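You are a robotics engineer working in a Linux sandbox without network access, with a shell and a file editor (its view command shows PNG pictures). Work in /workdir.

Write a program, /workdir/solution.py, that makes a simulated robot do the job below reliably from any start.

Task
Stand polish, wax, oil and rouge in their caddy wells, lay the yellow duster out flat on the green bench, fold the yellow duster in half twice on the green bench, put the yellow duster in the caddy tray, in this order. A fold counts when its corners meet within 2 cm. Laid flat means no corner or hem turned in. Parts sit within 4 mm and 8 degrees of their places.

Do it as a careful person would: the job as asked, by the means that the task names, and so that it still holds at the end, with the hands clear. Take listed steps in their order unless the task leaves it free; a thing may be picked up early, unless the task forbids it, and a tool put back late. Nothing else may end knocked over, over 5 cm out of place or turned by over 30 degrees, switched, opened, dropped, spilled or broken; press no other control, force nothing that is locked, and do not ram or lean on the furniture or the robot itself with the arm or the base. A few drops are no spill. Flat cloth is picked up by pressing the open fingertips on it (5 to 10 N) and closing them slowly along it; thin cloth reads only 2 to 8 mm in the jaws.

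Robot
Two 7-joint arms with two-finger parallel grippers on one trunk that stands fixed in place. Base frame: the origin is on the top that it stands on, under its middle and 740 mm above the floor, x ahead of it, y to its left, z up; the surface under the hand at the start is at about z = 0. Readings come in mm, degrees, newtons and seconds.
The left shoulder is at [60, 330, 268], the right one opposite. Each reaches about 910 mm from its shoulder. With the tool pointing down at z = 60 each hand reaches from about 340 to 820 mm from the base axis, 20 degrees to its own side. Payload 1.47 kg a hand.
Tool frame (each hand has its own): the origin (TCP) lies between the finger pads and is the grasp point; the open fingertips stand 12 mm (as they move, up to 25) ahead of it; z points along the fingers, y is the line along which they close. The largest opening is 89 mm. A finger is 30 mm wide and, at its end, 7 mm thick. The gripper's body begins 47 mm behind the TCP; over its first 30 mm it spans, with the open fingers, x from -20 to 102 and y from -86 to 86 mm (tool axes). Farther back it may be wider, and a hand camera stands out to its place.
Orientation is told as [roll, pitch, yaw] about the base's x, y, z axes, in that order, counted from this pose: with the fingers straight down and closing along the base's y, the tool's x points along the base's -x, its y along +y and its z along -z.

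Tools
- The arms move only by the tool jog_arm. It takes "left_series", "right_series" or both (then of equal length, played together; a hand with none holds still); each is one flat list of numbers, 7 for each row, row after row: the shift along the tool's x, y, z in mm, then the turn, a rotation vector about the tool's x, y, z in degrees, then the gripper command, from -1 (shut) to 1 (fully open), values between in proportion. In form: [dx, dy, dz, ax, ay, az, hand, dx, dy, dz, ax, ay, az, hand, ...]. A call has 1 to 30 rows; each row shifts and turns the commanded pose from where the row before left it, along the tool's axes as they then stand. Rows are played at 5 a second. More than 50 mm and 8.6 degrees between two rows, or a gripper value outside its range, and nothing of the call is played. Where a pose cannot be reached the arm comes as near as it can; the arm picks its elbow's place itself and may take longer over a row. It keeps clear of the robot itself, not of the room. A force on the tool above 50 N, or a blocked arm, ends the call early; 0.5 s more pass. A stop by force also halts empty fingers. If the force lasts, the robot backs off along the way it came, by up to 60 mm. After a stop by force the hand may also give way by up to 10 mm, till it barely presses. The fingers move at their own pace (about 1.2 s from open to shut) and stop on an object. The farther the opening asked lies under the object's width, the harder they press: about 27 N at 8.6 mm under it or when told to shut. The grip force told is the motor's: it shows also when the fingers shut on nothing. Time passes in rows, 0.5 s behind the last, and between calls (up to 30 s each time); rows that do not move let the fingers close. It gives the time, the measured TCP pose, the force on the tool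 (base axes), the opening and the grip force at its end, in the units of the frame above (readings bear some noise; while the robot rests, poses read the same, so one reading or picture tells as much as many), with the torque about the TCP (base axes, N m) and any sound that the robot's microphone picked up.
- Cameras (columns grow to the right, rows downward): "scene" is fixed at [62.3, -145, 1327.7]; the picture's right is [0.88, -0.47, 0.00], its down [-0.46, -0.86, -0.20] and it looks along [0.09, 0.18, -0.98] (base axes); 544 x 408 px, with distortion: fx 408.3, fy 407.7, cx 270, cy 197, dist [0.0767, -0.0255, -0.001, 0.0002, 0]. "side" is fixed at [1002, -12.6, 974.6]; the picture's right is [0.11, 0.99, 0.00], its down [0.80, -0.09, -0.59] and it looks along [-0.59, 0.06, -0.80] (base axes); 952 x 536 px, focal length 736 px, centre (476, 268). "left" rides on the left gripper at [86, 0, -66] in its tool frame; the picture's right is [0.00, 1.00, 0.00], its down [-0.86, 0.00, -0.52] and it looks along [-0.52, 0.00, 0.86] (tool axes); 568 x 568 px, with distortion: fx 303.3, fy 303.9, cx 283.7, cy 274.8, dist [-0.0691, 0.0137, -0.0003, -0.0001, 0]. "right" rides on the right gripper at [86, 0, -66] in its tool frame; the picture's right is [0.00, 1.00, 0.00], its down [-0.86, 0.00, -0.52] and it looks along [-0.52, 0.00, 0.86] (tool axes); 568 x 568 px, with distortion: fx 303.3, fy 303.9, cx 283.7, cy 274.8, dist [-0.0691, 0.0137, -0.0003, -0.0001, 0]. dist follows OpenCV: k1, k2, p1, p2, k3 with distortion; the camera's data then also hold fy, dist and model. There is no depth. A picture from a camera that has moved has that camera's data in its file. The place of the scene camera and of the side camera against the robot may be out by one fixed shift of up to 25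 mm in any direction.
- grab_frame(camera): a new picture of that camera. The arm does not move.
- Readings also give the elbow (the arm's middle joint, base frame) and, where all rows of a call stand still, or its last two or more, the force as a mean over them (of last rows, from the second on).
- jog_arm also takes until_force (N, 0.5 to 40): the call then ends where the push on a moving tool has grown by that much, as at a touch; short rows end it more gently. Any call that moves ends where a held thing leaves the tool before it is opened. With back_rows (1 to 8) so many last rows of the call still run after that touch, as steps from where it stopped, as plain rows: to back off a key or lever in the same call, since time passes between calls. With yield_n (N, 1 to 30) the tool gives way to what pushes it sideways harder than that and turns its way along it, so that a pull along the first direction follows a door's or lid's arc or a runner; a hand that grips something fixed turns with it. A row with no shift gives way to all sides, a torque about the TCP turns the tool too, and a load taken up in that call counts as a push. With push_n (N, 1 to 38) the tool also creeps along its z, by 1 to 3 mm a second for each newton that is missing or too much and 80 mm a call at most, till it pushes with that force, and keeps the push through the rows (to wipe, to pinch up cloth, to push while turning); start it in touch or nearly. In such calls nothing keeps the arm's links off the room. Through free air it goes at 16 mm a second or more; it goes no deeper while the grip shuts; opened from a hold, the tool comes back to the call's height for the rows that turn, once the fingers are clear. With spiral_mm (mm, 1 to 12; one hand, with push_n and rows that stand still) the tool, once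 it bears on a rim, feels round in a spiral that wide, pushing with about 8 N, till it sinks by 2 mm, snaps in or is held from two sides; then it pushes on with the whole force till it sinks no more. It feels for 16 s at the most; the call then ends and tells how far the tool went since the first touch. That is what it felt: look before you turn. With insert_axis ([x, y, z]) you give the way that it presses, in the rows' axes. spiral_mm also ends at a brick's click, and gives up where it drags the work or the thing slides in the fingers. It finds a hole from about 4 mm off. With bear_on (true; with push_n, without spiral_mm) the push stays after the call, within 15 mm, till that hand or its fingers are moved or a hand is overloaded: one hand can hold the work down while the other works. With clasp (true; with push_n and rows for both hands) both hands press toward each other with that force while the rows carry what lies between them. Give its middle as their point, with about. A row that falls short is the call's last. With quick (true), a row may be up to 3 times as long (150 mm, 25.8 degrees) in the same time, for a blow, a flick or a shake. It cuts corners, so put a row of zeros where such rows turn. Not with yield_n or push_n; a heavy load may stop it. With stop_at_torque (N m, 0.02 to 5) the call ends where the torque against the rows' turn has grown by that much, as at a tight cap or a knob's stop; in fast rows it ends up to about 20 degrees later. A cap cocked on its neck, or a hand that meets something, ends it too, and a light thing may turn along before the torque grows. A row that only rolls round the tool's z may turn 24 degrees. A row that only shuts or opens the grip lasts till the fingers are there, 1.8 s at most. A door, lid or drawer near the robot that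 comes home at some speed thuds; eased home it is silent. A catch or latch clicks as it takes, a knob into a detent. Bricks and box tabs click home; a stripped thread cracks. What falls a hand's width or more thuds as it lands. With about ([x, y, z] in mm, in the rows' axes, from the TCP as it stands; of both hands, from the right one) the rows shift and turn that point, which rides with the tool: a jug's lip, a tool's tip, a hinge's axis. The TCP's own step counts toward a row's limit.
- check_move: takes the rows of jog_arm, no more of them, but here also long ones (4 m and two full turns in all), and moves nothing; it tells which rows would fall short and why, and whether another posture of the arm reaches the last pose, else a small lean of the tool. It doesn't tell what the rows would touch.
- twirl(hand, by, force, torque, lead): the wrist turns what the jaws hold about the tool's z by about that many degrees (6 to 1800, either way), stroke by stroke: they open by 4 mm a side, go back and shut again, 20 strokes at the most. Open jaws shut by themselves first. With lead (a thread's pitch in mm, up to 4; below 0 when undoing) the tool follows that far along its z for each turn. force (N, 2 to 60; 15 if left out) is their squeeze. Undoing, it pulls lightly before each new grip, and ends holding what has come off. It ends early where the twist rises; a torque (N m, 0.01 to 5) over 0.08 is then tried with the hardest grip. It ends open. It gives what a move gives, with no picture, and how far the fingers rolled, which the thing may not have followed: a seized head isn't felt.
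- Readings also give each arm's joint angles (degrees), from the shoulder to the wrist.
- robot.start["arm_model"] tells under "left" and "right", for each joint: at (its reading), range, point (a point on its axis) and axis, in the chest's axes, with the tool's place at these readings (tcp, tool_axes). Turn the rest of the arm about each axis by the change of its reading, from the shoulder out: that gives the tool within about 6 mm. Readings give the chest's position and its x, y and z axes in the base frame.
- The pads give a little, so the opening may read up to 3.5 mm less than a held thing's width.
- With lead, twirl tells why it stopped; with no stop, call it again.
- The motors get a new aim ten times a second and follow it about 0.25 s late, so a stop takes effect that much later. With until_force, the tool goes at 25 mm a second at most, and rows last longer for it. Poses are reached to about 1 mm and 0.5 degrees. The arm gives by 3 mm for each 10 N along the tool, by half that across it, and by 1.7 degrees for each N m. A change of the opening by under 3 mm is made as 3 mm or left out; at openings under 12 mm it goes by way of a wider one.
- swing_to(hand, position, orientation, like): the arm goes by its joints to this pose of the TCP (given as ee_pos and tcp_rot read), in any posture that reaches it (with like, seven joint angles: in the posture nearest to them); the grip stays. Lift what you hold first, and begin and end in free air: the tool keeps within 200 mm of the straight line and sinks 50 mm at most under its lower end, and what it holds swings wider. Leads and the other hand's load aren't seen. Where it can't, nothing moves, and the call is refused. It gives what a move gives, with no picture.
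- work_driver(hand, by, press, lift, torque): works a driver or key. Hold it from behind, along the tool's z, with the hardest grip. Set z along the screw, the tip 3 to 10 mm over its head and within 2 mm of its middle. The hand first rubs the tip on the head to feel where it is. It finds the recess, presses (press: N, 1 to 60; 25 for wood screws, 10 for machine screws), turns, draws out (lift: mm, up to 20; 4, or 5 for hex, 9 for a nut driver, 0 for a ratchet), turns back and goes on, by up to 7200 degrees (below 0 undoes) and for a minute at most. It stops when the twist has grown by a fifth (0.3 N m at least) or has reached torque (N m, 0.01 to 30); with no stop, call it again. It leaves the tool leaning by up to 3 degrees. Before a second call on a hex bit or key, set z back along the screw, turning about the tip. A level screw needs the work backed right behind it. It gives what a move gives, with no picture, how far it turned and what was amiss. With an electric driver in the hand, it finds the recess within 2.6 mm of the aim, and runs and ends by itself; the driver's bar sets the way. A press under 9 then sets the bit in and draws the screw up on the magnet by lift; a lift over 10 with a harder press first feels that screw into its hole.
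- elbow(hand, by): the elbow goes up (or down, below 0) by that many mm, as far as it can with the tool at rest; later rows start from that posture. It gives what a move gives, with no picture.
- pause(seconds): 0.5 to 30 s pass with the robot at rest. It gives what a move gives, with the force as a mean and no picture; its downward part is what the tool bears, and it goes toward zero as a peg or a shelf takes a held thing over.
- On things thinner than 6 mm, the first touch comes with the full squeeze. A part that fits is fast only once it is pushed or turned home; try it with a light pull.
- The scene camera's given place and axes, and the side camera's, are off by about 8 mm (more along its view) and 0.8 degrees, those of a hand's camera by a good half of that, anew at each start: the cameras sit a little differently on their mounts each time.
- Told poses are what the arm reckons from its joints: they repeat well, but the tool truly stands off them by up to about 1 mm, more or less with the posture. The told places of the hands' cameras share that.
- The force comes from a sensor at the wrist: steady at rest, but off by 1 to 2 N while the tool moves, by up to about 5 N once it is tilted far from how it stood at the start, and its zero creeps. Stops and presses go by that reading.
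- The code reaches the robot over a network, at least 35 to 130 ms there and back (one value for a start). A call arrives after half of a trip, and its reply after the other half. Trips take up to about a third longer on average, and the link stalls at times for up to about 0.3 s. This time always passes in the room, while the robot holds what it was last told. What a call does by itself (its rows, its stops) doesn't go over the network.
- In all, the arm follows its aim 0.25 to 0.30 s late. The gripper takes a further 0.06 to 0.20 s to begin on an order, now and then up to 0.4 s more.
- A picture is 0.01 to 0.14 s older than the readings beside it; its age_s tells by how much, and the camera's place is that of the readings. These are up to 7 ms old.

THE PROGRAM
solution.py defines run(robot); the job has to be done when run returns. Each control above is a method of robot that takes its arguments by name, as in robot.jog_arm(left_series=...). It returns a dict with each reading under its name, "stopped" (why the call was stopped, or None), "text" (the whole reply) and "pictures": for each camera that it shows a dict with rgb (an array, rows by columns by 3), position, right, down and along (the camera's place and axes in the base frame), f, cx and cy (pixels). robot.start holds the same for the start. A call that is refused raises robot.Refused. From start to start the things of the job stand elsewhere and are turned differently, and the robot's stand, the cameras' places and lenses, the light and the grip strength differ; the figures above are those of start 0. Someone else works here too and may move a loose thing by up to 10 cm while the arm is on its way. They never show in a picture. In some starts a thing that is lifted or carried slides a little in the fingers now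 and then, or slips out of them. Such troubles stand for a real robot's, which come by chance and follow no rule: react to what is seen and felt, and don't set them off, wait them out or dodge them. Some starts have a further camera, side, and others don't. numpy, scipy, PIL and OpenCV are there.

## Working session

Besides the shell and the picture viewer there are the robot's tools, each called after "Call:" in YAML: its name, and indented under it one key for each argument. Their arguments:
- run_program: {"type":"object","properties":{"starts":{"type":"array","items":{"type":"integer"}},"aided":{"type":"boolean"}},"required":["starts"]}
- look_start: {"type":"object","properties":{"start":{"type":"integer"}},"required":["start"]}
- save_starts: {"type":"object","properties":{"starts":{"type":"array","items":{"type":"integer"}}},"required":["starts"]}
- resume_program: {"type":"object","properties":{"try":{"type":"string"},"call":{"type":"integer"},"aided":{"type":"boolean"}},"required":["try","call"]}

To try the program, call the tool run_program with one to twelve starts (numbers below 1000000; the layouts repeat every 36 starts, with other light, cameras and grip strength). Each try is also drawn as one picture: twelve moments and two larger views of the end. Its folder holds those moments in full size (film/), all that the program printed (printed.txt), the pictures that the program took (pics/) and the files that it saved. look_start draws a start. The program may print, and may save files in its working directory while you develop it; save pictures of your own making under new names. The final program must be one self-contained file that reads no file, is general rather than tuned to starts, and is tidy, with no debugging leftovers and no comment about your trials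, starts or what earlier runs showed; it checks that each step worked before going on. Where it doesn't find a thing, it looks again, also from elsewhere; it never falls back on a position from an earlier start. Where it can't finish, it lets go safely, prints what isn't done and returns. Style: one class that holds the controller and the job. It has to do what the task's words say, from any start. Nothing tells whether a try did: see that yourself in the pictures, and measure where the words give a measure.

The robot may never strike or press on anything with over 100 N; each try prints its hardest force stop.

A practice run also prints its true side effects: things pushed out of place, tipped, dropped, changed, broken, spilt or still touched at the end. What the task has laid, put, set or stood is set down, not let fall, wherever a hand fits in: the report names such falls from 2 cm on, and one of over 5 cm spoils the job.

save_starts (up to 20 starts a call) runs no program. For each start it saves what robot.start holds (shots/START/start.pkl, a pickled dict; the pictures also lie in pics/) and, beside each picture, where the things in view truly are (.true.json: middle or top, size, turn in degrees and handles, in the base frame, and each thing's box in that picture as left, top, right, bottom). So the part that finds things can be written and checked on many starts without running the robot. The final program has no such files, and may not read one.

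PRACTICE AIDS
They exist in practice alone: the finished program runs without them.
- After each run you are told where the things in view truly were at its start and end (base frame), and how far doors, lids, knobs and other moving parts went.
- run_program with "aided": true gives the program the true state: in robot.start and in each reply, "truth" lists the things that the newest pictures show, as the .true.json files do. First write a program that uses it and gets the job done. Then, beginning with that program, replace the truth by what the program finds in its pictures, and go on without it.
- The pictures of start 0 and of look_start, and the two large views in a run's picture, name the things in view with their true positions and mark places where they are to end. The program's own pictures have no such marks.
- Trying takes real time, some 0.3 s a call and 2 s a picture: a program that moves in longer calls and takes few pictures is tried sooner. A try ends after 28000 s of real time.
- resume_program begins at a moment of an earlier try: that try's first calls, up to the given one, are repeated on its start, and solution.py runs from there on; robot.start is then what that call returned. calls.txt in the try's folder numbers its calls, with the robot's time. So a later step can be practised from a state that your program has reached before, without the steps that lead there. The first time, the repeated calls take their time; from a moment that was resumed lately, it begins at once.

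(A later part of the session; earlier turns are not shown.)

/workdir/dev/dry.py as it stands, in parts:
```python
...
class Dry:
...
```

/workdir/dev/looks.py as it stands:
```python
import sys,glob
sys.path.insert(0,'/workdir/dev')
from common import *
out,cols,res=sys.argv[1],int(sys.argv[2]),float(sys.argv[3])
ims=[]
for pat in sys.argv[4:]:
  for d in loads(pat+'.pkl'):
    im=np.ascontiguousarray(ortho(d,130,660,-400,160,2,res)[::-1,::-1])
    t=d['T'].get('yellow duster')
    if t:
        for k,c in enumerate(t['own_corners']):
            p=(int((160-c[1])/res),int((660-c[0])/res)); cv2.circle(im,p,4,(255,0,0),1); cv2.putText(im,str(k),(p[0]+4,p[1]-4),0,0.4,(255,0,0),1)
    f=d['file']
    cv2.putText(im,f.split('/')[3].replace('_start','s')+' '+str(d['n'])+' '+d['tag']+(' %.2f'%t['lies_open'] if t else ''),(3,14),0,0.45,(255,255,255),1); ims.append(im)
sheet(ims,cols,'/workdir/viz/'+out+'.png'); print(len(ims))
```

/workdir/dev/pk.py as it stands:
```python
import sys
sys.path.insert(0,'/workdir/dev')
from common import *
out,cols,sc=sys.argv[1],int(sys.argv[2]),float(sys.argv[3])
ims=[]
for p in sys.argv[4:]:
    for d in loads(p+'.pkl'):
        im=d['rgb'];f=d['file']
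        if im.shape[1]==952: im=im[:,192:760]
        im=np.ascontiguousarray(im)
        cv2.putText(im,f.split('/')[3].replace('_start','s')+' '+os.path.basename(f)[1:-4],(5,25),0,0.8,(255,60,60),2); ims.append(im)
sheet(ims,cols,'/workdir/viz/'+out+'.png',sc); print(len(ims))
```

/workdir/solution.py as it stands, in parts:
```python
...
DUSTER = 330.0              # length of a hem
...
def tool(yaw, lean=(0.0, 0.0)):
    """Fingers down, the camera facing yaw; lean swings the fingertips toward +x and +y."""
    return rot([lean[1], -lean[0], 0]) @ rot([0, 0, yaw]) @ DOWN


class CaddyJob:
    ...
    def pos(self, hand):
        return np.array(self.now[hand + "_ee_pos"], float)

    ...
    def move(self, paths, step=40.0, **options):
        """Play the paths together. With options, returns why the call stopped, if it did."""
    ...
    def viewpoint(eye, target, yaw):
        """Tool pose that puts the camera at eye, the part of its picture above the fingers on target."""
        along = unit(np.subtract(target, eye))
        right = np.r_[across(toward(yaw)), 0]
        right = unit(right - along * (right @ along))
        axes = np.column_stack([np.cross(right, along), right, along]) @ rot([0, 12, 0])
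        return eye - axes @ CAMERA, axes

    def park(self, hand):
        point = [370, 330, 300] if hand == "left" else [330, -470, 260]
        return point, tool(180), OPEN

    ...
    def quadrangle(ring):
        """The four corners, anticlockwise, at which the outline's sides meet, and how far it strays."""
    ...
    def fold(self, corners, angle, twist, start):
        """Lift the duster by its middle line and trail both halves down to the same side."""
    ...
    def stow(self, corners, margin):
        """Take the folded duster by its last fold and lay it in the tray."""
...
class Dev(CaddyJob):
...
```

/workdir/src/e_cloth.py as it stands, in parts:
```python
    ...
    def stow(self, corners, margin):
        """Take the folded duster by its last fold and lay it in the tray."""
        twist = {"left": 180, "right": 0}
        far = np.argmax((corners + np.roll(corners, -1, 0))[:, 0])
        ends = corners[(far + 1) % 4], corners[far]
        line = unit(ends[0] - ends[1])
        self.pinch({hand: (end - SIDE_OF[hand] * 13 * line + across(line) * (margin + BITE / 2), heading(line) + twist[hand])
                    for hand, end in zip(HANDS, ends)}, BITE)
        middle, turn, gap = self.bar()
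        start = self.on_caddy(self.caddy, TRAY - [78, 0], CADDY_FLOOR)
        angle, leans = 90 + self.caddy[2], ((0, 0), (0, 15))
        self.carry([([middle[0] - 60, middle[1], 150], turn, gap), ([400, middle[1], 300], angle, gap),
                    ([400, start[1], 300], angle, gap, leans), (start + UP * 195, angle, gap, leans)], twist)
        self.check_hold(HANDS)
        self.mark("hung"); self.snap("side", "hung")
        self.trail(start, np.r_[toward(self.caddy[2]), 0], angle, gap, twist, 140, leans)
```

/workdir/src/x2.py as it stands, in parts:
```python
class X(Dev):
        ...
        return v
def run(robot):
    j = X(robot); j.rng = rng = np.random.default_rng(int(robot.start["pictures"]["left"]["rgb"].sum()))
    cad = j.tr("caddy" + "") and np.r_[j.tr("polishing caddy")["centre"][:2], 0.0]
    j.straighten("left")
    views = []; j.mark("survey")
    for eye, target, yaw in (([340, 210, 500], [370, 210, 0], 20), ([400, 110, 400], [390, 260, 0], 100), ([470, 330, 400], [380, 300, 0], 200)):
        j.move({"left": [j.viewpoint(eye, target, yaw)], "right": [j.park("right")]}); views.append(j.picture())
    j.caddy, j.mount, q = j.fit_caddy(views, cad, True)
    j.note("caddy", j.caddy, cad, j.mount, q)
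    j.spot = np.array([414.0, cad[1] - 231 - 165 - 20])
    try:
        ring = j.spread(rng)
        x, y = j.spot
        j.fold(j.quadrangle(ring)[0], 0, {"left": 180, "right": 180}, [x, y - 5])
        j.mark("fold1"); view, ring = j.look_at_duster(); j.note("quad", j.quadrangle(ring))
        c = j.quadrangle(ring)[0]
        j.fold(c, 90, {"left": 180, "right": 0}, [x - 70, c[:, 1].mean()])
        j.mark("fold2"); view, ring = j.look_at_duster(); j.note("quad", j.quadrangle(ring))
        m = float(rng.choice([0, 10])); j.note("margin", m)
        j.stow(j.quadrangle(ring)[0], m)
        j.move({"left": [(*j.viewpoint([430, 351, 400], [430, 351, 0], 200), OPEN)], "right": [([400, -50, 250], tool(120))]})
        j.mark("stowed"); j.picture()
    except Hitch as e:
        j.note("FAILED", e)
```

View /workdir/start0/pics/000_side.png

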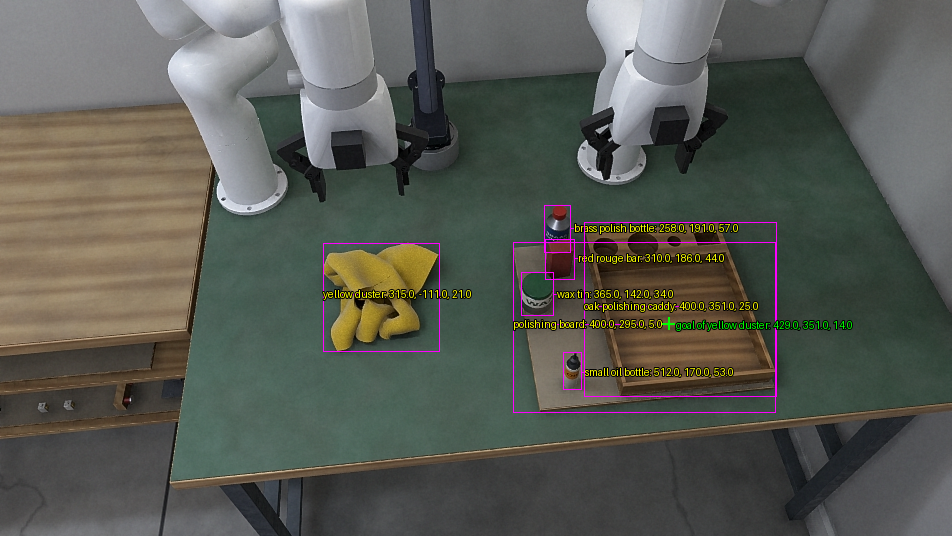

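```bash
cd /workdir; python3 - <<'E'
s=open('src/x2.py').read()
s=s.replace('''def run(robot):''','''    tries = 0
    def lies_flat(self, ring):
        ok = Dev.lies_flat(self, ring); self.tries += 1
        cover = cv2.contourArea(ring.astype(np.float32)) / DUSTER**2
        return ok or (self.tries > 7 and cover > 0.93 and self.quadrangle(ring)[1] < 20)
def run(robot):''')
open('src/x2.py','w').write(s)
E
cat > build.sh <<'E'
#!/bin/bash
cd /workdir; out=""; for p in "$@"; do out="$out src/$p.py"; done; cat $out > solution.py; python3 -c "import ast;ast.parse(open('/workdir/solution.py').read())"
E
chmod +x build.sh; ./build.sh a_head b_motion c_vision e_cloth dev x2
cat > /tmp/dry2.py <<'E'
import sys; sys.path[:0]=['/workdir','/workdir/dev']
from dry import *
os.makedirs('/tmp/dry',exist_ok=True); os.chdir('/tmp/dry'); os.system('rm -f /tmp/dry/*')
for cy in (351,301):
  r=Dry(0,[]); j=S.X(r); j.caddy=np.array([400,cy,0.]); j.spot=np.array([414.,cy-416]); x,y=j.spot
  j.move({"left": [(*j.viewpoint([400,0,560],[400,-100,0], 180), S.OPEN)], "right": [j.park("right")]})
  sq=lambda x0,x1,y0,y1: np.array([[x0,y0],[x1,y0],[x1,y1],[x0,y1]],float)
  j.fold(sq(x-165,x+165,y-165,y+165),0,{"left": 180, "right": 180}, [x, y - 5]); print('f1',j.pos('left'),j.pos('right'))
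  j.move({"left": [(*j.viewpoint([400,0,560],[400,-100,0], 180), S.OPEN)], "right": [j.park("right")]})
  j.fold(sq(x-165,x+165,y-5,y+160),90,{"left": 180, "right": 0}, [x-70, y+78]); print('f2',j.pos('left'),j.pos('right'))
  j.move({"left": [(*j.viewpoint([400,0,560],[400,-100,0], 180), S.OPEN)], "right": [j.park("right")]})
  j.stow(sq(x-70,x+95,y-5,y+160),0); print('st',j.pos('left'),j.pos('right'))
  j.move({"left": [(*j.viewpoint([430, 351, 400], [430, 351, 0], 200), S.OPEN)], "right": [([400, -50, 250], S.tool(120))]})
print(open('log.txt').read())
E
python3 /tmp/dry2.py 2>&1 | head -60
```

```text
f1 [568. 115. 130.] [260. 115. 130.]
f2 [529.   84.5 130. ] [529.  -58.5 130. ]
WARN right [516. 282.  94.] 15 640 140
WARN right [516. 282. 119.] 15 642 140
WARN right [516. 282. 144.] 15 646 140
st [516.  420.5 144. ] [516.  281.5 144. ]
WARN left [364. 327. 318.] 124 331 25
f1 [568.  65. 130.] [260.  65. 130.]
f2 [529.   34.5 130. ] [ 529.  -108.5  130. ]
st [516.  370.5 144. ] [516.  231.5 144. ]
WARN left [364. 327. 318.] 124 331 25
[5 13s 0r] pinched [['left', [568.0, -65.0, 31.0], [0.0, 0.0, 0.0], 3], ['right', [260.0, -65.0, 31.0], [0.0, 0.0, 0.0], 3]]
[14 33s 0r] pinched [['left', [414.0, 84.0, 31.0], [0.0, 0.0, 0.0], 3], ['right', [414.0, -59.0, 31.0], [0.0, 0.0, 0.0], 3]]
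[23 53s 0r] pinched [['left', [487.0, 82.0, 31.0], [0.0, 0.0, 0.0], 3], ['right', [487.0, -57.0, 31.0], [0.0, 0.0, 0.0], 3]]
[5 13s 0r] pinched [['left', [568.0, -115.0, 31.0], [0.0, 0.0, 0.0], 3], ['right', [260.0, -115.0, 31.0], [0.0, 0.0, 0.0], 3]]
[14 33s 0r] pinched [['left', [414.0, 34.0, 31.0], [0.0, 0.0, 0.0], 3], ['right', [414.0, -109.0, 31.0], [0.0, 0.0, 0.0], 3]]
[23 53s 0r] pinched [['left', [487.0, 32.0, 31.0], [0.0, 0.0, 0.0], 3], ['right', [487.0, -107.0, 31.0], [0.0, 0.0, 0.0], 3]]
```

```bash
cd /workdir; sed -i 's/((0, 0), (0, 15))/((0, 0), (0, 20))/' src/e_cloth.py; sed -i 's/viewpoint(\[430, 351, 400\], \[430, 351, 0\], 200)/viewpoint([480, cad[1], 380], [430, cad[1], 0], 180)/' src/x2.py; sed -i 's/\[430, 351, 400\], \[430, 351, 0\], 200/[480, 351, 380], [430, 351, 0], 180/' /tmp/dry2.py; ./build.sh a_head b_motion c_vision e_cloth dev x2; python3 /tmp/dry2.py 2>&1 | head -20
```

```text
f1 [568. 115. 130.] [260. 115. 130.]
f2 [529.   84.5 130. ] [529.  -58.5 130. ]
st [516.  420.5 144. ] [516.  281.5 144. ]
f1 [568.  65. 130.] [260.  65. 130.]
f2 [529.   34.5 130. ] [ 529.  -108.5  130. ]
st [516.  370.5 144. ] [516.  231.5 144. ]
[5 13s 0r] pinched [['left', [568.0, -65.0, 31.0], [0.0, 0.0, 0.0], 3], ['right', [260.0, -65.0, 31.0], [0.0, 0.0, 0.0], 3]]
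[14 33s 0r] pinched [['left', [414.0, 84.0, 31.0], [0.0, 0.0, 0.0], 3], ['right', [414.0, -59.0, 31.0], [0.0, 0.0, 0.0], 3]]
[23 53s 0r] pinched [['left', [487.0, 82.0, 31.0], [0.0, 0.0, 0.0], 3], ['right', [487.0, -57.0, 31.0], [0.0, 0.0, 0.0], 3]]
[5 13s 0r] pinched [['left', [568.0, -115.0, 31.0], [0.0, 0.0, 0.0], 3], ['right', [260.0, -115.0, 31.0], [0.0, 0.0, 0.0], 3]]
[14 33s 0r] pinched [['left', [414.0, 34.0, 31.0], [0.0, 0.0, 0.0], 3], ['right', [414.0, -109.0, 31.0], [0.0, 0.0, 0.0], 3]]
[23 53s 0r] pinched [['left', [487.0, 32.0, 31.0], [0.0, 0.0, 0.0], 3], ['right', [487.0, -107.0, 31.0], [0.0, 0.0, 0.0], 3]]
```

Call:
run_program:
  starts: [0,2,10,15,17,18,21,23,25,27,31,32]
  aided: true

```text
start 0: the program ran to its end; ended at 213 s after 93 calls; force stops 0; side effects: none; picture: runs/009_start0/film.png
truly, at the start (base frame, mm): small oil bottle middle [512.0, 170.0, 53.0], turned 90.0 degrees; brass polish bottle middle [258.0, 191.0, 57.0], turned 72.0 degrees; wax tin middle [365.0, 142.0, 34.0], turned -80.0 degrees; red rouge bar middle [310.0, 186.0, 44.0], turned 95.0 degrees; yellow duster middle [315.0, -111.0, 21.0], its own corners [[371.0, -63.0, 1.0], [417.0, -174.0, 5.0], [308.0, -81.0, 41.0], [298.0, -28.0, 12.0]], 22% lying open; green bench top [200.0, 195.0, 0.0], turned -90.0 degrees; caddy tray top [429.0, 351.0, 14.0], turned 90.0 degrees; oak polishing caddy middle [400.0, 351.0, 25.0], turned 90.0 degrees; polishing board middle [400.0, 295.0, 5.0], turned 90.0 degrees
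truly, at the end (base frame, mm): small oil bottle middle [512.0, 170.0, 53.0], turned 90.0 degrees; brass polish bottle middle [258.0, 191.0, 57.0], turned 72.0 degrees; wax tin middle [365.0, 142.0, 34.0], turned -80.0 degrees; red rouge bar middle [310.0, 186.0, 44.0], turned 95.0 degrees; yellow duster middle [428.0, 390.0, 29.0], its own corners [[354.0, 290.0, 15.0], [390.0, 273.0, 15.0], [413.0, 397.0, 15.0], [378.0, 440.0, 16.0]], 28% lying open; green bench top [200.0, 195.0, 0.0], turned -90.0 degrees; caddy tray top [432.0, 351.0, 14.0], turned 90.0 degrees; oak polishing caddy middle [403.0, 351.0, 25.0], turned 90.0 degrees; polishing board middle [400.0, 295.0, 5.0], turned 90.0 degrees

start 2: the program ran to its end; ended at 312 s after 129 calls; force stops 0; side effects: none; picture: runs/009_start2/film.png
truly, at the start (base frame, mm): small oil bottle middle [512.0, 170.0, 53.0], turned 90.0 degrees; brass polish bottle middle [265.0, 141.0, 57.0], turned -102.0 degrees; wax tin middle [391.0, 175.0, 34.0], turned 163.0 degrees; red rouge bar middle [255.0, 199.0, 44.0], turned -48.0 degrees; yellow duster middle [359.0, -45.0, 24.0], its own corners [[392.0, 4.0, 1.0], [470.0, -76.0, 1.0], [328.0, -20.0, 64.0], [330.0, 35.0, 1.0]], 21% lying open; green bench top [200.0, 195.0, 0.0], turned -90.0 degrees; caddy tray top [429.0, 351.0, 14.0], turned 90.0 degrees; oak polishing caddy middle [400.0, 351.0, 25.0], turned 90.0 degrees; polishing board middle [400.0, 295.0, 5.0], turned 90.0 degrees
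truly, at the end (base frame, mm): small oil bottle middle [512.0, 170.0, 53.0], turned 90.0 degrees; brass polish bottle middle [267.0, 200.0, 40.0], turned -127.0 degrees; wax tin middle [391.0, 175.0, 34.0], turned 163.0 degrees; red rouge bar middle [200.0, 183.0, 12.0], turned -86.0 degrees; yellow duster middle [434.0, 365.0, 25.0], its own corners [[339.0, 336.0, 15.0], [402.0, 365.0, 15.0], [375.0, 281.0, 15.0], [390.0, 287.0, 17.0]], 25% lying open; green bench top [200.0, 195.0, 0.0], turned -90.0 degrees; caddy tray top [433.0, 351.0, 14.0], turned 90.0 degrees; oak polishing caddy middle [404.0, 351.0, 25.0], turned 90.0 degrees; polishing board middle [400.0, 295.0, 5.0], turned 90.0 degrees

start 10: the program ran to its end; ended at 253 s after 103 calls; force stops 0; side effects: polish rouge on the floor; picture: runs/009_start10/film.png
truly, at the start (base frame, mm): small oil bottle middle [512.0, 170.0, 53.0], turned 90.0 degrees; brass polish bottle middle [333.0, 182.0, 57.0], turned -152.0 degrees; wax tin middle [446.0, 186.0, 34.0], turned 157.0 degrees; red rouge bar middle [549.0, 156.0, 44.0], turned 97.0 degrees; yellow duster middle [425.0, -92.0, 20.0], its own corners [[469.0, -33.0, 1.0], [538.0, -111.0, 1.0], [407.0, -52.0, 45.0], [355.0, -10.0, 1.0]], 21% lying open; green bench top [200.0, 195.0, 0.0], turned -90.0 degrees; caddy tray top [429.0, 351.0, 14.0], turned 90.0 degrees; oak polishing caddy middle [400.0, 351.0, 25.0], turned 90.0 degrees; polishing board middle [400.0, 295.0, 5.0], turned 90.0 degrees
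truly, at the end (base frame, mm): small oil bottle middle [512.0, 170.0, 53.0], turned 90.0 degrees; brass polish bottle middle [333.0, 182.0, 57.0], turned -152.0 degrees; wax tin middle [446.0, 186.0, 34.0], turned 157.0 degrees; red rouge bar middle [890.0, 47.0, -728.0], turned -121.0 degrees; yellow duster middle [445.0, 385.0, 29.0], its own corners [[390.0, 388.0, 15.0], [366.0, 428.0, 15.0], [372.0, 284.0, 15.0], [408.0, 268.0, 15.0]], 27% lying open; green bench top [200.0, 195.0, 0.0], turned -90.0 degrees; caddy tray top [433.0, 351.0, 14.0], turned 90.0 degrees; oak polishing caddy middle [404.0, 351.0, 25.0], turned 90.0 degrees; polishing board middle [400.0, 295.0, 5.0], turned 90.0 degrees

start 15: the program ran to its end; ended at 248 s after 105 calls; force stops 0; side effects: duster is still touched; picture: runs/009_start15/film.png
truly, at the start (base frame, mm): small oil bottle middle [512.0, 170.0, 53.0], turned 90.0 degrees; brass polish bottle middle [285.0, 143.0, 57.0], turned 84.0 degrees; wax tin middle [384.0, 145.0, 34.0], turned 14.0 degrees; red rouge bar middle [447.0, 135.0, 44.0], turned 71.0 degrees; yellow duster middle [334.0, -107.0, 22.0], its own corners [[373.0, -59.0, 1.0], [444.0, -151.0, 4.0], [326.0, -74.0, 48.0], [310.0, -32.0, 1.0]], 21% lying open; green bench top [200.0, 195.0, 0.0], turned -90.0 degrees; caddy tray top [429.0, 351.0, 14.0], turned 90.0 degrees; polishing board middle [400.0, 295.0, 5.0], turned 90.0 degrees; oak polishing caddy middle [400.0, 351.0, 25.0], turned 90.0 degrees
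truly, at the end (base frame, mm): small oil bottle middle [512.0, 170.0, 53.0], turned 90.0 degrees; brass polish bottle middle [281.0, 202.0, 41.0], turned 58.0 degrees; wax tin middle [384.0, 146.0, 34.0], turned 14.0 degrees; red rouge bar middle [448.0, 136.0, 44.0], turned 67.0 degrees; yellow duster middle [407.0, 11.0, 12.0], its own corners [[543.0, -73.0, 1.0], [546.0, -15.0, 1.0], [264.0, -57.0, 1.0], [283.0, -76.0, 1.0]], 41% lying open; green bench top [200.0, 195.0, 0.0], turned -90.0 degrees; caddy tray top [429.0, 351.0, 14.0], turned 90.0 degrees; polishing board middle [400.0, 295.0, 5.0], turned 90.0 degrees; oak polishing caddy middle [400.0, 351.0, 25.0], turned 90.0 degrees

start 17: the program ran to its end; ended at 305 s after 135 calls; force stops 1, the hardest at 50 N; side effects: polish oil is still touched; polish rouge is still touched; picture: runs/009_start17/film.png
truly, at the start (base frame, mm): small oil bottle middle [512.0, 170.0, 53.0], turned 90.0 degrees; brass polish bottle middle [288.0, 170.0, 57.0], turned 90.0 degrees; wax tin middle [373.0, 146.0, 34.0], turned 99.0 degrees; red rouge bar middle [466.0, 167.0, 44.0], turned -31.0 degrees; yellow duster middle [314.0, -42.0, 24.0], its own corners [[358.0, 11.0, 1.0], [430.0, -70.0, 1.0], [290.0, -11.0, 53.0], [244.0, 32.0, 7.0]], 21% lying open; green bench top [200.0, 195.0, 0.0], turned -90.0 degrees; caddy tray top [429.0, 351.0, 14.0], turned 90.0 degrees; polishing board middle [400.0, 295.0, 5.0], turned 90.0 degrees; oak polishing caddy middle [400.0, 351.0, 25.0], turned 90.0 degrees
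truly, at the end (base frame, mm): small oil bottle middle [512.0, 170.0, 53.0], turned 90.0 degrees; brass polish bottle middle [288.0, 170.0, 57.0], turned 90.0 degrees; wax tin middle [373.0, 146.0, 34.0], turned 99.0 degrees; red rouge bar middle [466.0, 167.0, 44.0], turned -31.0 degrees; yellow duster middle [421.0, 55.0, 16.0], its own corners [[353.0, -21.0, 9.0], [362.0, -46.0, 1.0], [373.0, -43.0, 1.0], [426.0, 66.0, 1.0]], 26% lying open; green bench top [200.0, 195.0, 0.0], turned -90.0 degrees; caddy tray top [429.0, 351.0, 14.0], turned 90.0 degrees; polishing board middle [400.0, 295.0, 5.0], turned 90.0 degrees; oak polishing caddy middle [400.0, 351.0, 25.0], turned 90.0 degrees

start 18: the program ran to its end; ended at 324 s after 144 calls; force stops 0; side effects: none; picture: runs/009_start18/film.png
truly, at the start (base frame, mm): small oil bottle middle [512.0, 170.0, 53.0], turned 90.0 degrees; brass polish bottle middle [271.0, 161.0, 57.0], turned 117.0 degrees; wax tin middle [370.0, 170.0, 34.0], turned 90.0 degrees; red rouge bar middle [469.0, 142.0, 44.0], turned 96.0 degrees; yellow duster middle [319.0, -44.0, 22.0], its own corners [[350.0, 6.0, 1.0], [432.0, -67.0, 6.0], [307.0, -22.0, 59.0], [234.0, 52.0, 6.0]], 22% lying open; green bench top [200.0, 195.0, 0.0], turned -90.0 degrees; caddy tray top [429.0, 351.0, 14.0], turned 90.0 degrees; oak polishing caddy middle [400.0, 351.0, 25.0], turned 90.0 degrees; polishing board middle [400.0, 295.0, 5.0], turned 90.0 degrees
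truly, at the end (base frame, mm): small oil bottle middle [512.0, 170.0, 53.0], turned 90.0 degrees; brass polish bottle middle [272.0, 159.0, 57.0], turned 120.0 degrees; wax tin middle [370.0, 170.0, 34.0], turned 90.0 degrees; red rouge bar middle [475.0, 144.0, 44.0], turned 82.0 degrees; yellow duster middle [454.0, 359.0, 27.0], its own corners [[435.0, 246.0, 19.0], [420.0, 284.0, 15.0], [364.0, 317.0, 25.0], [389.0, 306.0, 15.0]], 25% lying open; green bench top [200.0, 195.0, 0.0], turned -90.0 degrees; caddy tray top [436.0, 351.0, 14.0], turned 91.0 degrees; oak polishing caddy middle [407.0, 351.0, 25.0], turned 91.0 degrees; polishing board middle [400.0, 295.0, 5.0], turned 90.0 degrees

start 21: the program ran to its end; ended at 290 s after 122 calls; force stops 1, the hardest at 50 N; side effects: none; picture: runs/009_start21/film.png
truly, at the start (base frame, mm): small oil bottle middle [512.0, 170.0, 53.0], turned 90.0 degrees; brass polish bottle middle [258.0, 174.0, 57.0], turned -136.0 degrees; wax tin middle [354.0, 173.0, 34.0], turned 117.0 degrees; red rouge bar middle [500.0, 122.0, 44.0], turned 157.0 degrees; yellow duster middle [329.0, -67.0, 19.0], its own corners [[367.0, 0.0, 1.0], [452.0, -85.0, 3.0], [303.0, -29.0, 43.0], [262.0, 15.0, 1.0]], 22% lying open; green bench top [200.0, 195.0, 0.0], turned -90.0 degrees; caddy tray top [429.0, 351.0, 14.0], turned 90.0 degrees; polishing board middle [400.0, 295.0, 5.0], turned 90.0 degrees; oak polishing caddy middle [400.0, 351.0, 25.0], turned 90.0 degrees
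truly, at the end (base frame, mm): small oil bottle middle [512.0, 185.0, 53.0], turned 87.0 degrees; brass polish bottle middle [198.0, 176.0, 19.0], turned -90.0 degrees; wax tin middle [354.0, 195.0, 34.0], turned 114.0 degrees; red rouge bar middle [498.0, 137.0, 44.0], turned 155.0 degrees; yellow duster middle [425.0, 383.0, 30.0], its own corners [[360.0, 315.0, 28.0], [359.0, 476.0, 17.0], [356.0, 338.0, 15.0], [388.0, 309.0, 15.0]], 26% lying open; green bench top [200.0, 195.0, 0.0], turned -90.0 degrees; caddy tray top [437.0, 369.0, 14.0], turned 87.0 degrees; oak polishing caddy middle [408.0, 371.0, 25.0], turned 87.0 degrees; polishing board middle [405.0, 315.0, 5.0], turned 87.0 degrees

start 23: the program ran to its end; ended at 38 s after 20 calls; force stops 0; side effects: none; picture: runs/009_start23/film.png
truly, at the start (base frame, mm): small oil bottle middle [512.0, 170.0, 53.0], turned 90.0 degrees; brass polish bottle middle [256.0, 150.0, 57.0], turned 175.0 degrees; wax tin middle [368.0, 127.0, 34.0], turned -49.0 degrees; red rouge bar middle [448.0, 170.0, 44.0], turned 90.0 degrees; yellow duster middle [350.0, -22.0, 22.0], its own corners [[379.0, 21.0, 1.0], [464.0, -22.0, 1.0], [318.0, 8.0, 50.0], [271.0, 59.0, 1.0]], 21% lying open; green bench top [200.0, 195.0, 0.0], turned -90.0 degrees; caddy tray top [429.0, 351.0, 14.0], turned 90.0 degrees; oak polishing caddy middle [400.0, 351.0, 25.0], turned 90.0 degrees; polishing board middle [400.0, 295.0, 5.0], turned 90.0 degrees
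truly, at the end (base frame, mm): small oil bottle middle [512.0, 170.0, 53.0], turned 90.0 degrees; brass polish bottle middle [256.0, 150.0, 57.0], turned 175.0 degrees; wax tin middle [368.0, 127.0, 34.0], turned -49.0 degrees; red rouge bar middle [448.0, 170.0, 44.0], turned 90.0 degrees; yellow duster middle [355.0, -23.0, 19.0], its own corners [[389.0, 5.0, 1.0], [449.0, 14.0, 2.0], [320.0, 4.0, 42.0], [274.0, 39.0, 1.0]], 22% lying open; green bench top [200.0, 195.0, 0.0], turned -90.0 degrees; caddy tray top [429.0, 351.0, 14.0], turned 90.0 degrees; polishing board middle [400.0, 295.0, 5.0], turned 90.0 degrees; oak polishing caddy middle [400.0, 351.0, 25.0], turned 90.0 degrees

start 25: the program ran to its end; ended at 401 s after 168 calls; force stops 0; side effects: duster is still touched; picture: runs/009_start25/film.png
truly, at the start (base frame, mm): small oil bottle middle [512.0, 170.0, 53.0], turned 90.0 degrees; brass polish bottle middle [373.0, 194.0, 57.0], turned -50.0 degrees; wax tin middle [358.0, 124.0, 34.0], turned -169.0 degrees; red rouge bar middle [434.0, 185.0, 44.0], turned -103.0 degrees; yellow duster middle [422.0, -89.0, 22.0], its own corners [[460.0, -41.0, 1.0], [535.0, -127.0, 1.0], [406.0, -59.0, 54.0], [392.0, -16.0, 1.0]], 21% lying open; green bench top [200.0, 195.0, 0.0], turned -90.0 degrees; caddy tray top [429.0, 351.0, 14.0], turned 90.0 degrees; oak polishing caddy middle [400.0, 351.0, 25.0], turned 90.0 degrees; polishing board middle [400.0, 295.0, 5.0], turned 90.0 degrees
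truly, at the end (base frame, mm): small oil bottle middle [512.0, 170.0, 53.0], turned 90.0 degrees; brass polish bottle middle [373.0, 194.0, 57.0], turned -50.0 degrees; wax tin middle [356.0, 124.0, 34.0], turned -171.0 degrees; red rouge bar middle [434.0, 185.0, 44.0], turned -103.0 degrees; yellow duster middle [412.0, 25.0, 9.0], its own corners [[560.0, -46.0, 1.0], [278.0, -39.0, 11.0], [271.0, -62.0, 7.0], [526.0, -70.0, 1.0]], 44% lying open; green bench top [200.0, 195.0, 0.0], turned -90.0 degrees; caddy tray top [429.0, 351.0, 14.0], turned 90.0 degrees; polishing board middle [400.0, 295.0, 5.0], turned 90.0 degrees; oak polishing caddy middle [400.0, 351.0, 25.0], turned 90.0 degrees

start 27: the program ran to its end; ended at 177 s after 72 calls; force stops 0; side effects: none; picture: runs/009_start27/film.png
truly, at the start (base frame, mm): small oil bottle middle [512.0, 170.0, 53.0], turned 90.0 degrees; brass polish bottle middle [300.0, 132.0, 57.0], turned -97.0 degrees; wax tin middle [360.0, 143.0, 34.0], turned 88.0 degrees; red rouge bar middle [471.0, 202.0, 44.0], turned -93.0 degrees; yellow duster middle [421.0, -42.0, 24.0], its own corners [[452.0, 0.0, 1.0], [524.0, -78.0, 1.0], [423.0, -6.0, 61.0], [382.0, 42.0, 1.0]], 20% lying open; green bench top [200.0, 195.0, 0.0], turned -90.0 degrees; caddy tray top [429.0, 351.0, 14.0], turned 90.0 degrees; oak polishing caddy middle [400.0, 351.0, 25.0], turned 90.0 degrees; polishing board middle [400.0, 295.0, 5.0], turned 90.0 degrees
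truly, at the end (base frame, mm): small oil bottle middle [512.0, 170.0, 53.0], turned 90.0 degrees; brass polish bottle middle [302.0, 131.0, 57.0], turned -95.0 degrees; wax tin middle [360.0, 143.0, 34.0], turned 89.0 degrees; red rouge bar middle [471.0, 202.0, 44.0], turned -93.0 degrees; yellow duster middle [415.0, -52.0, 3.0], its own corners [[250.0, 117.0, 1.0], [251.0, -207.0, 1.0], [579.0, -209.0, 5.0], [565.0, 74.0, 1.0]], 95% lying open; green bench top [200.0, 195.0, 0.0], turned -90.0 degrees; caddy tray top [429.0, 351.0, 14.0], turned 90.0 degrees; polishing board middle [400.0, 295.0, 5.0], turned 90.0 degrees; oak polishing caddy middle [400.0, 351.0, 25.0], turned 90.0 degrees

start 31: the program ran to its end; ended at 294 s after 108 calls; force stops 0; side effects: none; picture: runs/009_start31/film.png
truly, at the start (base frame, mm): small oil bottle middle [512.0, 170.0, 53.0], turned 90.0 degrees; brass polish bottle middle [275.0, 177.0, 57.0], turned 131.0 degrees; wax tin middle [365.0, 139.0, 34.0], turned -98.0 degrees; red rouge bar middle [434.0, 140.0, 44.0], turned -88.0 degrees; yellow duster middle [343.0, -26.0, 22.0], its own corners [[384.0, 29.0, 1.0], [458.0, -63.0, 1.0], [334.0, 9.0, 45.0], [291.0, 51.0, 1.0]], 22% lying open; green bench top [200.0, 195.0, 0.0], turned -90.0 degrees; caddy tray top [429.0, 351.0, 14.0], turned 90.0 degrees; oak polishing caddy middle [400.0, 351.0, 25.0], turned 90.0 degrees; polishing board middle [400.0, 295.0, 5.0], turned 90.0 degrees
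truly, at the end (base frame, mm): small oil bottle middle [457.0, 189.0, 19.0], turned 72.0 degrees; brass polish bottle middle [30.0, 198.0, 19.0], turned -166.0 degrees; wax tin middle [364.0, 163.0, 34.0], turned -109.0 degrees; red rouge bar middle [445.0, 152.0, 44.0], turned -56.0 degrees; yellow duster middle [391.0, 95.0, 19.0], its own corners [[480.0, 147.0, 12.0], [279.0, 106.0, 9.0], [465.0, 115.0, 1.0], [571.0, 38.0, 1.0]], 33% lying open; green bench top [200.0, 195.0, 0.0], turned -90.0 degrees; caddy tray top [435.0, 365.0, 14.0], turned 88.0 degrees; polishing board middle [404.0, 311.0, 5.0], turned 88.0 degrees; oak polishing caddy middle [406.0, 366.0, 25.0], turned 88.0 degrees

start 32: the program ran to its end; ended at 457 s after 201 calls; force stops 0; side effects: none; picture: runs/009_start32/film.png
truly, at the start (base frame, mm): small oil bottle middle [512.0, 170.0, 53.0], turned 90.0 degrees; brass polish bottle middle [295.0, 128.0, 57.0], turned -159.0 degrees; wax tin middle [375.0, 137.0, 34.0], turned -155.0 degrees; red rouge bar middle [298.0, 200.0, 44.0], turned -149.0 degrees; yellow duster middle [329.0, -66.0, 23.0], its own corners [[374.0, -4.0, 1.0], [447.0, -94.0, 10.0], [301.0, -37.0, 54.0], [301.0, -1.0, 1.0]], 21% lying open; green bench top [200.0, 195.0, 0.0], turned -90.0 degrees; caddy tray top [429.0, 351.0, 14.0], turned 90.0 degrees; oak polishing caddy middle [400.0, 351.0, 25.0], turned 90.0 degrees; polishing board middle [400.0, 295.0, 5.0], turned 90.0 degrees
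truly, at the end (base frame, mm): small oil bottle middle [512.0, 170.0, 53.0], turned 90.0 degrees; brass polish bottle middle [84.0, 25.0, 19.0], turned -137.0 degrees; wax tin middle [375.0, 141.0, 34.0], turned -154.0 degrees; red rouge bar middle [298.0, 200.0, 44.0], turned -149.0 degrees; yellow duster middle [419.0, -62.0, 2.0], its own corners [[579.0, 98.0, 1.0], [254.0, 92.0, 10.0], [259.0, -237.0, 1.0], [583.0, -211.0, 4.0]], 95% lying open; green bench top [200.0, 195.0, 0.0], turned -90.0 degrees; caddy tray top [429.0, 351.0, 14.0], turned 90.0 degrees; polishing board middle [400.0, 295.0, 5.0], turned 90.0 degrees; oak polishing caddy middle [400.0, 351.0, 25.0], turned 90.0 degrees
```

```bash
cd /workdir; for s in 0 2 10 15 17 18 21 23 25 27 31 32; do echo "=== $s"; grep -E "flat\?|TRUE|HITCH|FAILED|variant|snap|quad|ELBOW|margin" runs/009_start$s/log.txt | sed -e 's/flat? \[\[.*\]\] \[/flat? [/' | cut -c1-170 | grep -v "TRUE look" | grep -v "TRUE survey" | tail -14; done
```

```text
=== 0
[51 113s 394r] variant 2
[56 121s 417r] flat? [332.5, 337.9, 333.8, 324.7] blunt 3.9 wavy 4.9 cover 101.3
[63 139s 479r] snap hung [[249, -87, 21], [580, -76, 18], [581, -66, 21], [250, -83, 20]] 186.0 0.1
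[65 142s 499r] snap trailed [[241, -33, 1], [573, -67, 2], [578, -57, 3], [241, -23, 1]] 27.0 0.4
[68 150s 515r] TRUE fold1 [[240, -34, 1], [572, -67, 2], [577, -57, 3], [240, -24, 2]] 23.0 50.0
[69 151s 516r] quad [[[235.4, -34.6], [574.0, -64.1], [581.1, 100.6], [239.9, 123.9]], 6.6, 8.6]
[76 170s 589r] snap hung [[339, -45, 20], [355, -50, 20], [444, 43, 3], [350, 43, 2]] 184.0 0.2
[78 174s 611r] snap trailed [[349, -52, 1], [381, -46, 1], [450, 45, 1], [351, 44, 1]] 72.0 0.2
[81 180s 627r] TRUE fold2 [[350, -55, 1], [382, -47, 1], [449, 45, 1], [350, 44, 2]] 60.0 26.0
[81 180s 627r] quad [[[339.1, -57.0], [513.8, -52.0], [503.8, 107.2], [353.8, 119.1]], 9.4, 23.0]
[81 180s 627r] margin 0.0
[88 203s 738r] snap hung [[314, 283, 63], [336, 261, 69], [387, 394, 15], [346, 428, 43]] 208.0 0.1
[90 206s 764r] snap trailed [[351, 289, 19], [387, 272, 15], [410, 397, 15], [376, 438, 18]] 66.0 0.2
[93 212s 783r] TRUE stowed [[354, 290, 15], [390, 273, 15], [413, 397, 15], [378, 440, 16]] 66.0 28.0
=== 2
[87 213s 719r] variant 0
[90 219s 733r] flat? [319.4, 331.7, 336.0, 304.8] blunt 5.5 wavy 8.7 cover 99.4
[97 237s 785r] snap hung [[254, -75, 21], [550, -79, 29], [578, -81, 18], [246, -74, 21]] 186.0 0.1
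[99 241s 801r] snap trailed [[242, -47, 2], [560, -33, 5], [579, -62, 1], [245, -65, 2]] 22.0 0.5
[102 247s 811r] TRUE fold1 [[242, -47, 2], [560, -33, 4], [579, -62, 1], [246, -65, 2]] 16.0 51.0
[103 252s 816r] quad [[[242.1, -61.5], [582.9, -63.3], [580.9, 100.3], [243.7, 107.2]], 3.9, 6.3]
[110 272s 887r] snap hung [[369, -11, 1], [395, -4, 17], [362, -56, 19], [339, -59, 26]] 187.0 0.1
[112 276s 910r] snap trailed [[369, -12, 1], [392, -11, 12], [379, -70, 1], [367, -32, 1]] 33.0 0.2
[115 282s 925r] TRUE fold2 [[369, -12, 1], [392, -11, 11], [378, -71, 1], [367, -32, 1]] 35.0 25.0
[116 283s 926r] quad [[[346.0, 107.9], [346.2, -71.1], [519.2, -70.8], [518.9, 108.2]], inf, inf]
[116 283s 926r] margin 10.0
[124 303s 1014r] snap hung [[343, 349, 15], [385, 369, 22], [373, 293, 25], [366, 279, 81]] 212.0 0.1
[126 306s 1037r] snap trailed [[335, 337, 15], [398, 365, 15], [371, 281, 15], [385, 287, 17]] 53.0 0.2
[129 312s 1053r] TRUE stowed [[339, 336, 15], [402, 365, 15], [375, 281, 15], [390, 287, 17]] 54.0 25.0
=== 10
[61 149s 533r] HITCH a hand does not hold the duster
[65 157s 546r] flat? [334.1, 330.4, 318.0, 327.1] blunt 4.9 wavy 6.6 cover 99.2
[72 175s 601r] snap hung [[584, -67, 38], [265, -44, 22], [234, -80, 24], [562, -86, 4]] 185.0 0.1
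[74 179s 619r] snap trailed [[582, -45, 6], [272, -2, 2], [238, -35, 1], [562, -80, 2]] 28.0 0.5
[77 186s 631r] TRUE fold1 [[582, -45, 6], [272, -2, 2], [237, -35, 1], [562, -80, 2]] 27.0 48.0
[77 186s 631r] quad [[[229.5, -44.2], [557.0, -80.2], [578.4, 97.1], [249.8, 107.6]], 3.8, 22.9]
[84 206s 707r] snap hung [[400, -4, 1], [369, 79, 5], [350, -69, 20], [348, -60, 21]] 187.0 0.1
[86 209s 728r] snap trailed [[403, -1, 2], [372, 83, 1], [347, -70, 1], [354, -63, 1]] 39.0 0.3
[89 215s 741r] TRUE fold2 [[403, 0, 2], [372, 83, 1], [347, -71, 1], [353, -64, 1]] 39.0 30.0
[90 219s 745r] quad [[[345.4, -72.5], [513.8, -79.5], [515.3, 86.8], [351.3, 163.8]], 15.2, 8.2]
[90 219s 745r] margin 10.0
[98 243s 881r] snap hung [[377, 382, 21], [337, 420, 34], [341, 276, 80], [345, 272, 75]] 211.0 0.1
[100 247s 908r] snap trailed [[385, 387, 15], [357, 430, 16], [376, 284, 15], [405, 268, 15]] 66.0 0.2
[103 252s 926r] TRUE stowed [[390, 388, 15], [366, 428, 15], [372, 284, 15], [408, 268, 15]] 61.0 27.0
=== 15
[43 105s 395r] flat? [281.3, 325.0, 302.9, 272.8] blunt 7.2 wavy 41.0 cover 83.4
[48 114s 420r] HITCH a hand does not hold the duster
[52 121s 436r] flat? [289.8, 319.2, 294.8, 269.8] blunt 5.4 wavy 42.4 cover 83.5
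[60 142s 508r] variant 0
[64 150s 524r] flat? [290.9, 330.1, 313.2, 320.2] blunt 5.4 wavy 18.5 cover 90.7
[72 172s 605r] variant 1
[75 178s 619r] flat? [311.9, 263.4, 330.6, 339.3] blunt 6.6 wavy 18.3 cover 89.5
[83 199s 699r] variant 2
[88 207s 719r] flat? [326.7, 249.2, 325.8, 332.4] blunt 5.2 wavy 33.7 cover 95.0
[95 225s 779r] snap hung [[560, -60, 20], [568, -57, 20], [248, -54, 22], [261, -52, 27]] 188.0 0.1
[97 229s 799r] snap trailed [[573, -51, 1], [569, 1, 1], [244, -32, 1], [246, -59, 1]] 30.0 0.4
[100 236s 813r] TRUE fold1 [[573, -52, 1], [569, 1, 1], [244, -32, 1], [246, -59, 1]] 30.0 47.0
[100 236s 813r] quad [[[241.0, -58.3], [563.0, -54.2], [572.4, 101.5], [242.1, 104.0]], 5.7, 8.7]
[105 248s 853r] FAILED a hand does not hold the duster
=== 17
[95 212s 728r] variant 0
[98 218s 741r] flat? [338.4, 340.9, 338.4, 340.9] blunt inf wavy inf cover 98.2
[106 237s 805r] variant 0
[110 243s 816r] flat? [304.6, 331.7, 337.2, 327.4] blunt 9.1 wavy 13.2 cover 99.7
[117 262s 867r] snap hung [[260, -73, 4], [248, -71, 38], [576, -81, 21], [581, -66, 36]] 189.0 0.1
[119 266s 884r] snap trailed [[263, -54, 1], [252, -48, 1], [584, -38, 1], [577, -7, 1]] 28.0 0.5
[122 272s 898r] TRUE fold1 [[261, -49, 1], [250, -43, 1], [582, -40, 1], [577, -9, 1]] 32.0 50.0
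[122 272s 898r] quad [[[249.9, -51.0], [587.0, -40.2], [591.7, 121.7], [246.0, 93.4]], 8.7, 13.4]
[129 292s 977r] snap hung [[333, 6, 1], [325, -42, 20], [358, -38, 19], [423, 69, 1]] 186.0 0.1
[131 296s 1002r] snap trailed [[350, -10, 3], [361, -40, 2], [374, -40, 1], [427, 66, 1]] 56.0 0.2
[134 301s 1018r] TRUE fold2 [[353, -21, 9], [362, -46, 1], [373, -43, 1], [426, 66, 1]] 50.0 26.0
[134 301s 1018r] quad [[[341.5, 162.4], [353.5, -59.7], [521.3, -50.6], [509.2, 171.5]], inf, inf]
[134 301s 1018r] margin 10.0
[135 305s 1023r] FAILED stopped in row 16 (left hand): the force on the tool passed its limit at 50 N (the readings are from after the stop); the commanded pose is now th
=== 18
[103 230s 714r] variant 0
[106 236s 727r] flat? [339.3, 319.4, 304.4, 308.6] blunt 14.5 wavy 12.7 cover 94.6
[113 254s 790r] snap hung [[571, -76, 17], [557, -75, 30], [270, -64, 23], [270, -72, 35]] 186.0 0.1
[115 258s 816r] snap trailed [[574, -53, 8], [567, -32, 12], [268, -36, 3], [281, -48, 1]] 33.0 0.4
[118 265s 834r] TRUE fold1 [[574, -54, 6], [568, -32, 11], [268, -36, 3], [281, -48, 1]] 24.0 48.0
[119 267s 836r] quad [[[261.1, -73.6], [579.6, -49.6], [566.9, 117.1], [246.2, 103.6]], 11.7, 9.0]
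[126 282s 892r] snap hung [[352, -64, 38], [359, -36, 39], [319, -14, 18], [349, -38, 40]] 188.0 0.1
[128 286s 916r] snap trailed [[408, -68, 1], [397, -40, 1], [361, -19, 16], [388, -22, 1]] 30.0 0.2
[131 292s 936r] TRUE fold2 [[406, -67, 1], [395, -40, 1], [362, -19, 17], [388, -23, 1]] 28.0 27.0
[132 295s 940r] quad [[[365.5, -54.3], [539.9, -61.6], [530.4, 115.7], [364.5, 119.0]], 14.7, 11.8]
[132 295s 940r] margin 0.0
[139 314s 1030r] snap hung [[325, 265, 80], [358, 284, 80], [341, 314, 45], [365, 293, 69]] 216.0 0.1
[141 318s 1052r] snap trailed [[427, 246, 20], [413, 284, 15], [357, 318, 26], [381, 306, 15]] 61.0 0.2
[144 324s 1069r] TRUE stowed [[435, 246, 19], [420, 284, 15], [364, 317, 25], [389, 306, 15]] 62.0 25.0
=== 21
[79 188s 638r] variant 2
[84 196s 656r] flat? [283.8, 327.4, 336.4, 319.7] blunt 2.9 wavy 18.9 cover 96.2
[91 214s 707r] snap hung [[261, -90, 5], [249, -88, 39], [571, -75, 17], [591, -82, 23]] 186.0 0.1
[93 217s 723r] snap trailed [[264, -43, 1], [248, -18, 6], [583, -43, 2], [595, -60, 1]] 24.0 0.5
[96 225s 739r] TRUE fold1 [[264, -43, 1], [248, -18, 6], [583, -43, 3], [595, -60, 1]] 29.0 50.0
[96 225s 739r] quad [[[260.5, -59.4], [595.0, -65.3], [588.7, 88.7], [251.1, 95.8]], 6.5, 19.4]
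[103 244s 802r] snap hung [[349, -30, 20], [321, 70, 2], [377, -4, 1], [348, -61, 19]] 186.0 0.1
[105 248s 823r] snap trailed [[383, -21, 9], [345, 73, 11], [377, 1, 1], [375, -51, 1]] 36.0 0.2
[108 255s 840r] TRUE fold2 [[377, -18, 8], [343, 77, 8], [375, 1, 1], [375, -52, 1]] 36.0 27.0
[109 257s 842r] quad [[[350.8, -39.0], [518.0, -61.5], [514.7, 101.9], [361.2, 154.9]], 9.1, 15.6]
[109 257s 842r] margin 0.0
[117 280s 941r] snap hung [[339, 317, 69], [364, 465, 15], [368, 339, 15], [354, 299, 59]] 220.0 0.1
[119 284s 968r] snap trailed [[365, 316, 29], [361, 476, 22], [357, 339, 15], [388, 310, 15]] 71.0 0.2
[122 290s 986r] TRUE stowed [[360, 315, 28], [359, 476, 17], [356, 338, 15], [388, 309, 15]] 64.0 26.0
=== 23
[10 18s 26r] flat? [179.5, 222.3, 172.0, 107.1] blunt 27.5 wavy 32.7 cover 20.8
[16 31s 67r] HITCH the left hand fell short
[20 38s 93r] FAILED stopped in row 1 (left hand): the arm was blocked (arm near the other arm); the commanded pose is now the measured one
=== 25
[109 259s 817r] HITCH a hand does not hold the duster
[111 264s 828r] ELBOW right [-103.9, -302.2, 514.9] [289.7, -184.9, 159.7]
[113 266s 832r] flat? [338.9, 333.8, 338.9, 333.8] blunt inf wavy inf cover 97.0
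[121 287s 897r] variant 2
[127 296s 921r] flat? [303.3, 281.0, 300.3, 324.5] blunt 10.6 wavy 17.6 cover 86.4
[135 316s 991r] variant 2
[140 325s 1014r] flat? [304.5, 303.6, 302.7, 335.5] blunt 14.8 wavy 16.5 cover 89.9
[148 348s 1088r] variant 0
[151 354s 1099r] flat? [334.3, 330.5, 335.8, 336.6] blunt 15.1 wavy 12.4 cover 103.2
[158 372s 1156r] snap hung [[582, -69, 19], [255, -72, 24], [246, -72, 22], [575, -69, 22]] 187.0 0.1
[160 376s 1174r] snap trailed [[584, -36, 1], [255, -29, 11], [246, -52, 7], [576, -59, 6]] 30.0 0.5
[163 383s 1189r] TRUE fold1 [[584, -37, 1], [254, -29, 11], [246, -51, 7], [576, -60, 6]] 32.0 50.0
[163 383s 1189r] quad [[[245.4, -48.0], [582.6, -60.6], [588.9, 100.0], [248.4, 117.7]], 4.4, 13.9]
[168 401s 1266r] FAILED a hand does not hold the duster
=== 27
[10 21s 33r] flat? [156.8, 193.0, 156.8, 193.0] blunt inf wavy inf cover 20.2
[21 53s 123r] flat? [171.9, 362.2, 171.9, 362.2] blunt inf wavy inf cover 40.9
[29 74s 245r] variant 0
[33 82s 266r] flat? [322.2, 258.2, 322.2, 258.2] blunt inf wavy inf cover 58.3
[41 102s 363r] variant 2
[46 111s 389r] flat? [281.5, 305.8, 266.4, 324.8] blunt 14.4 wavy 22.0 cover 79.3
[54 134s 478r] variant 1
[57 140s 493r] flat? [302.4, 317.6, 319.0, 331.2] blunt 5.2 wavy 15.0 cover 95.0
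[65 161s 554r] variant 2
[70 170s 575r] flat? [326.9, 328.0, 297.7, 333.1] blunt 8.5 wavy 12.7 cover 97.8
[71 173s 579r] HITCH the left hand fell short
[72 177s 585r] ELBOW right [-126.1, -286.9, 496.0] [272.3, -171.2, 160.7]
[72 177s 585r] FAILED the left hand fell short
=== 31
[33 84s 288r] flat? [330.9, 311.5, 330.9, 311.5] blunt inf wavy inf cover 56.2
[44 124s 411r] flat? [358.4, 221.8, 358.4, 221.8] blunt inf wavy inf cover 53.4
[52 144s 489r] variant 0
[55 150s 505r] flat? [311.1, 329.6, 311.1, 329.6] blunt inf wavy inf cover 68.4
[63 172s 572r] variant 2
[68 180s 595r] flat? [330.6, 261.3, 293.6, 317.8] blunt 15.1 wavy 36.4 cover 85.6
[76 202s 671r] variant 2
[81 211s 691r] flat? [321.9, 325.2, 262.1, 269.9] blunt 12.2 wavy 36.6 cover 82.4
[89 230s 760r] variant 2
[95 240s 781r] flat? [304.5, 324.6, 232.5, 294.2] blunt 10.1 wavy 45.2 cover 83.0
[103 267s 875r] variant 1
[106 272s 890r] flat? [329.2, 174.5, 329.2, 174.5] blunt inf wavy inf cover 35.6
[107 277s 901r] HITCH the left hand fell short
[108 294s 976r] FAILED the left hand fell short
=== 32
[127 291s 1091r] variant 2
[132 298s 1113r] flat? [281.3, 322.0, 281.3, 322.0] blunt inf wavy inf cover 58.3
[140 318s 1200r] variant 1
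[144 324s 1216r] flat? [247.0, 286.1, 280.2, 155.5] blunt 5.3 wavy 41.8 cover 57.0
[152 346s 1308r] variant 2
[157 354s 1329r] flat? [336.1, 338.2, 336.1, 338.2] blunt inf wavy inf cover 94.4
[165 373s 1394r] variant 1
[168 378s 1406r] flat? [299.0, 317.7, 332.2, 318.2] blunt 11.6 wavy 27.4 cover 90.6
[176 398s 1472r] variant 0
[179 404s 1484r] flat? [294.0, 334.2, 311.8, 318.0] blunt 16.1 wavy 15.9 cover 87.7
[187 426s 1560r] variant 2
[192 434s 1583r] flat? [324.0, 335.7, 325.2, 298.0] blunt 17.0 wavy 36.0 cover 92.7
[200 454s 1645r] variant 0
[201 457s 1653r] FAILED the duster would not lie flat
```

```bash
cd /workdir; python3 dev/pk.py a 4 0.7 '009_start0/p06*' '009_start0/p07*' '009_start0/p08*' '009_start0/p09*'; python3 dev/looks.py b 6 1.8 '009_start0/p*left_[lf]*' '009_start2/p*left_[lf]*'
```

```text
9
17
```

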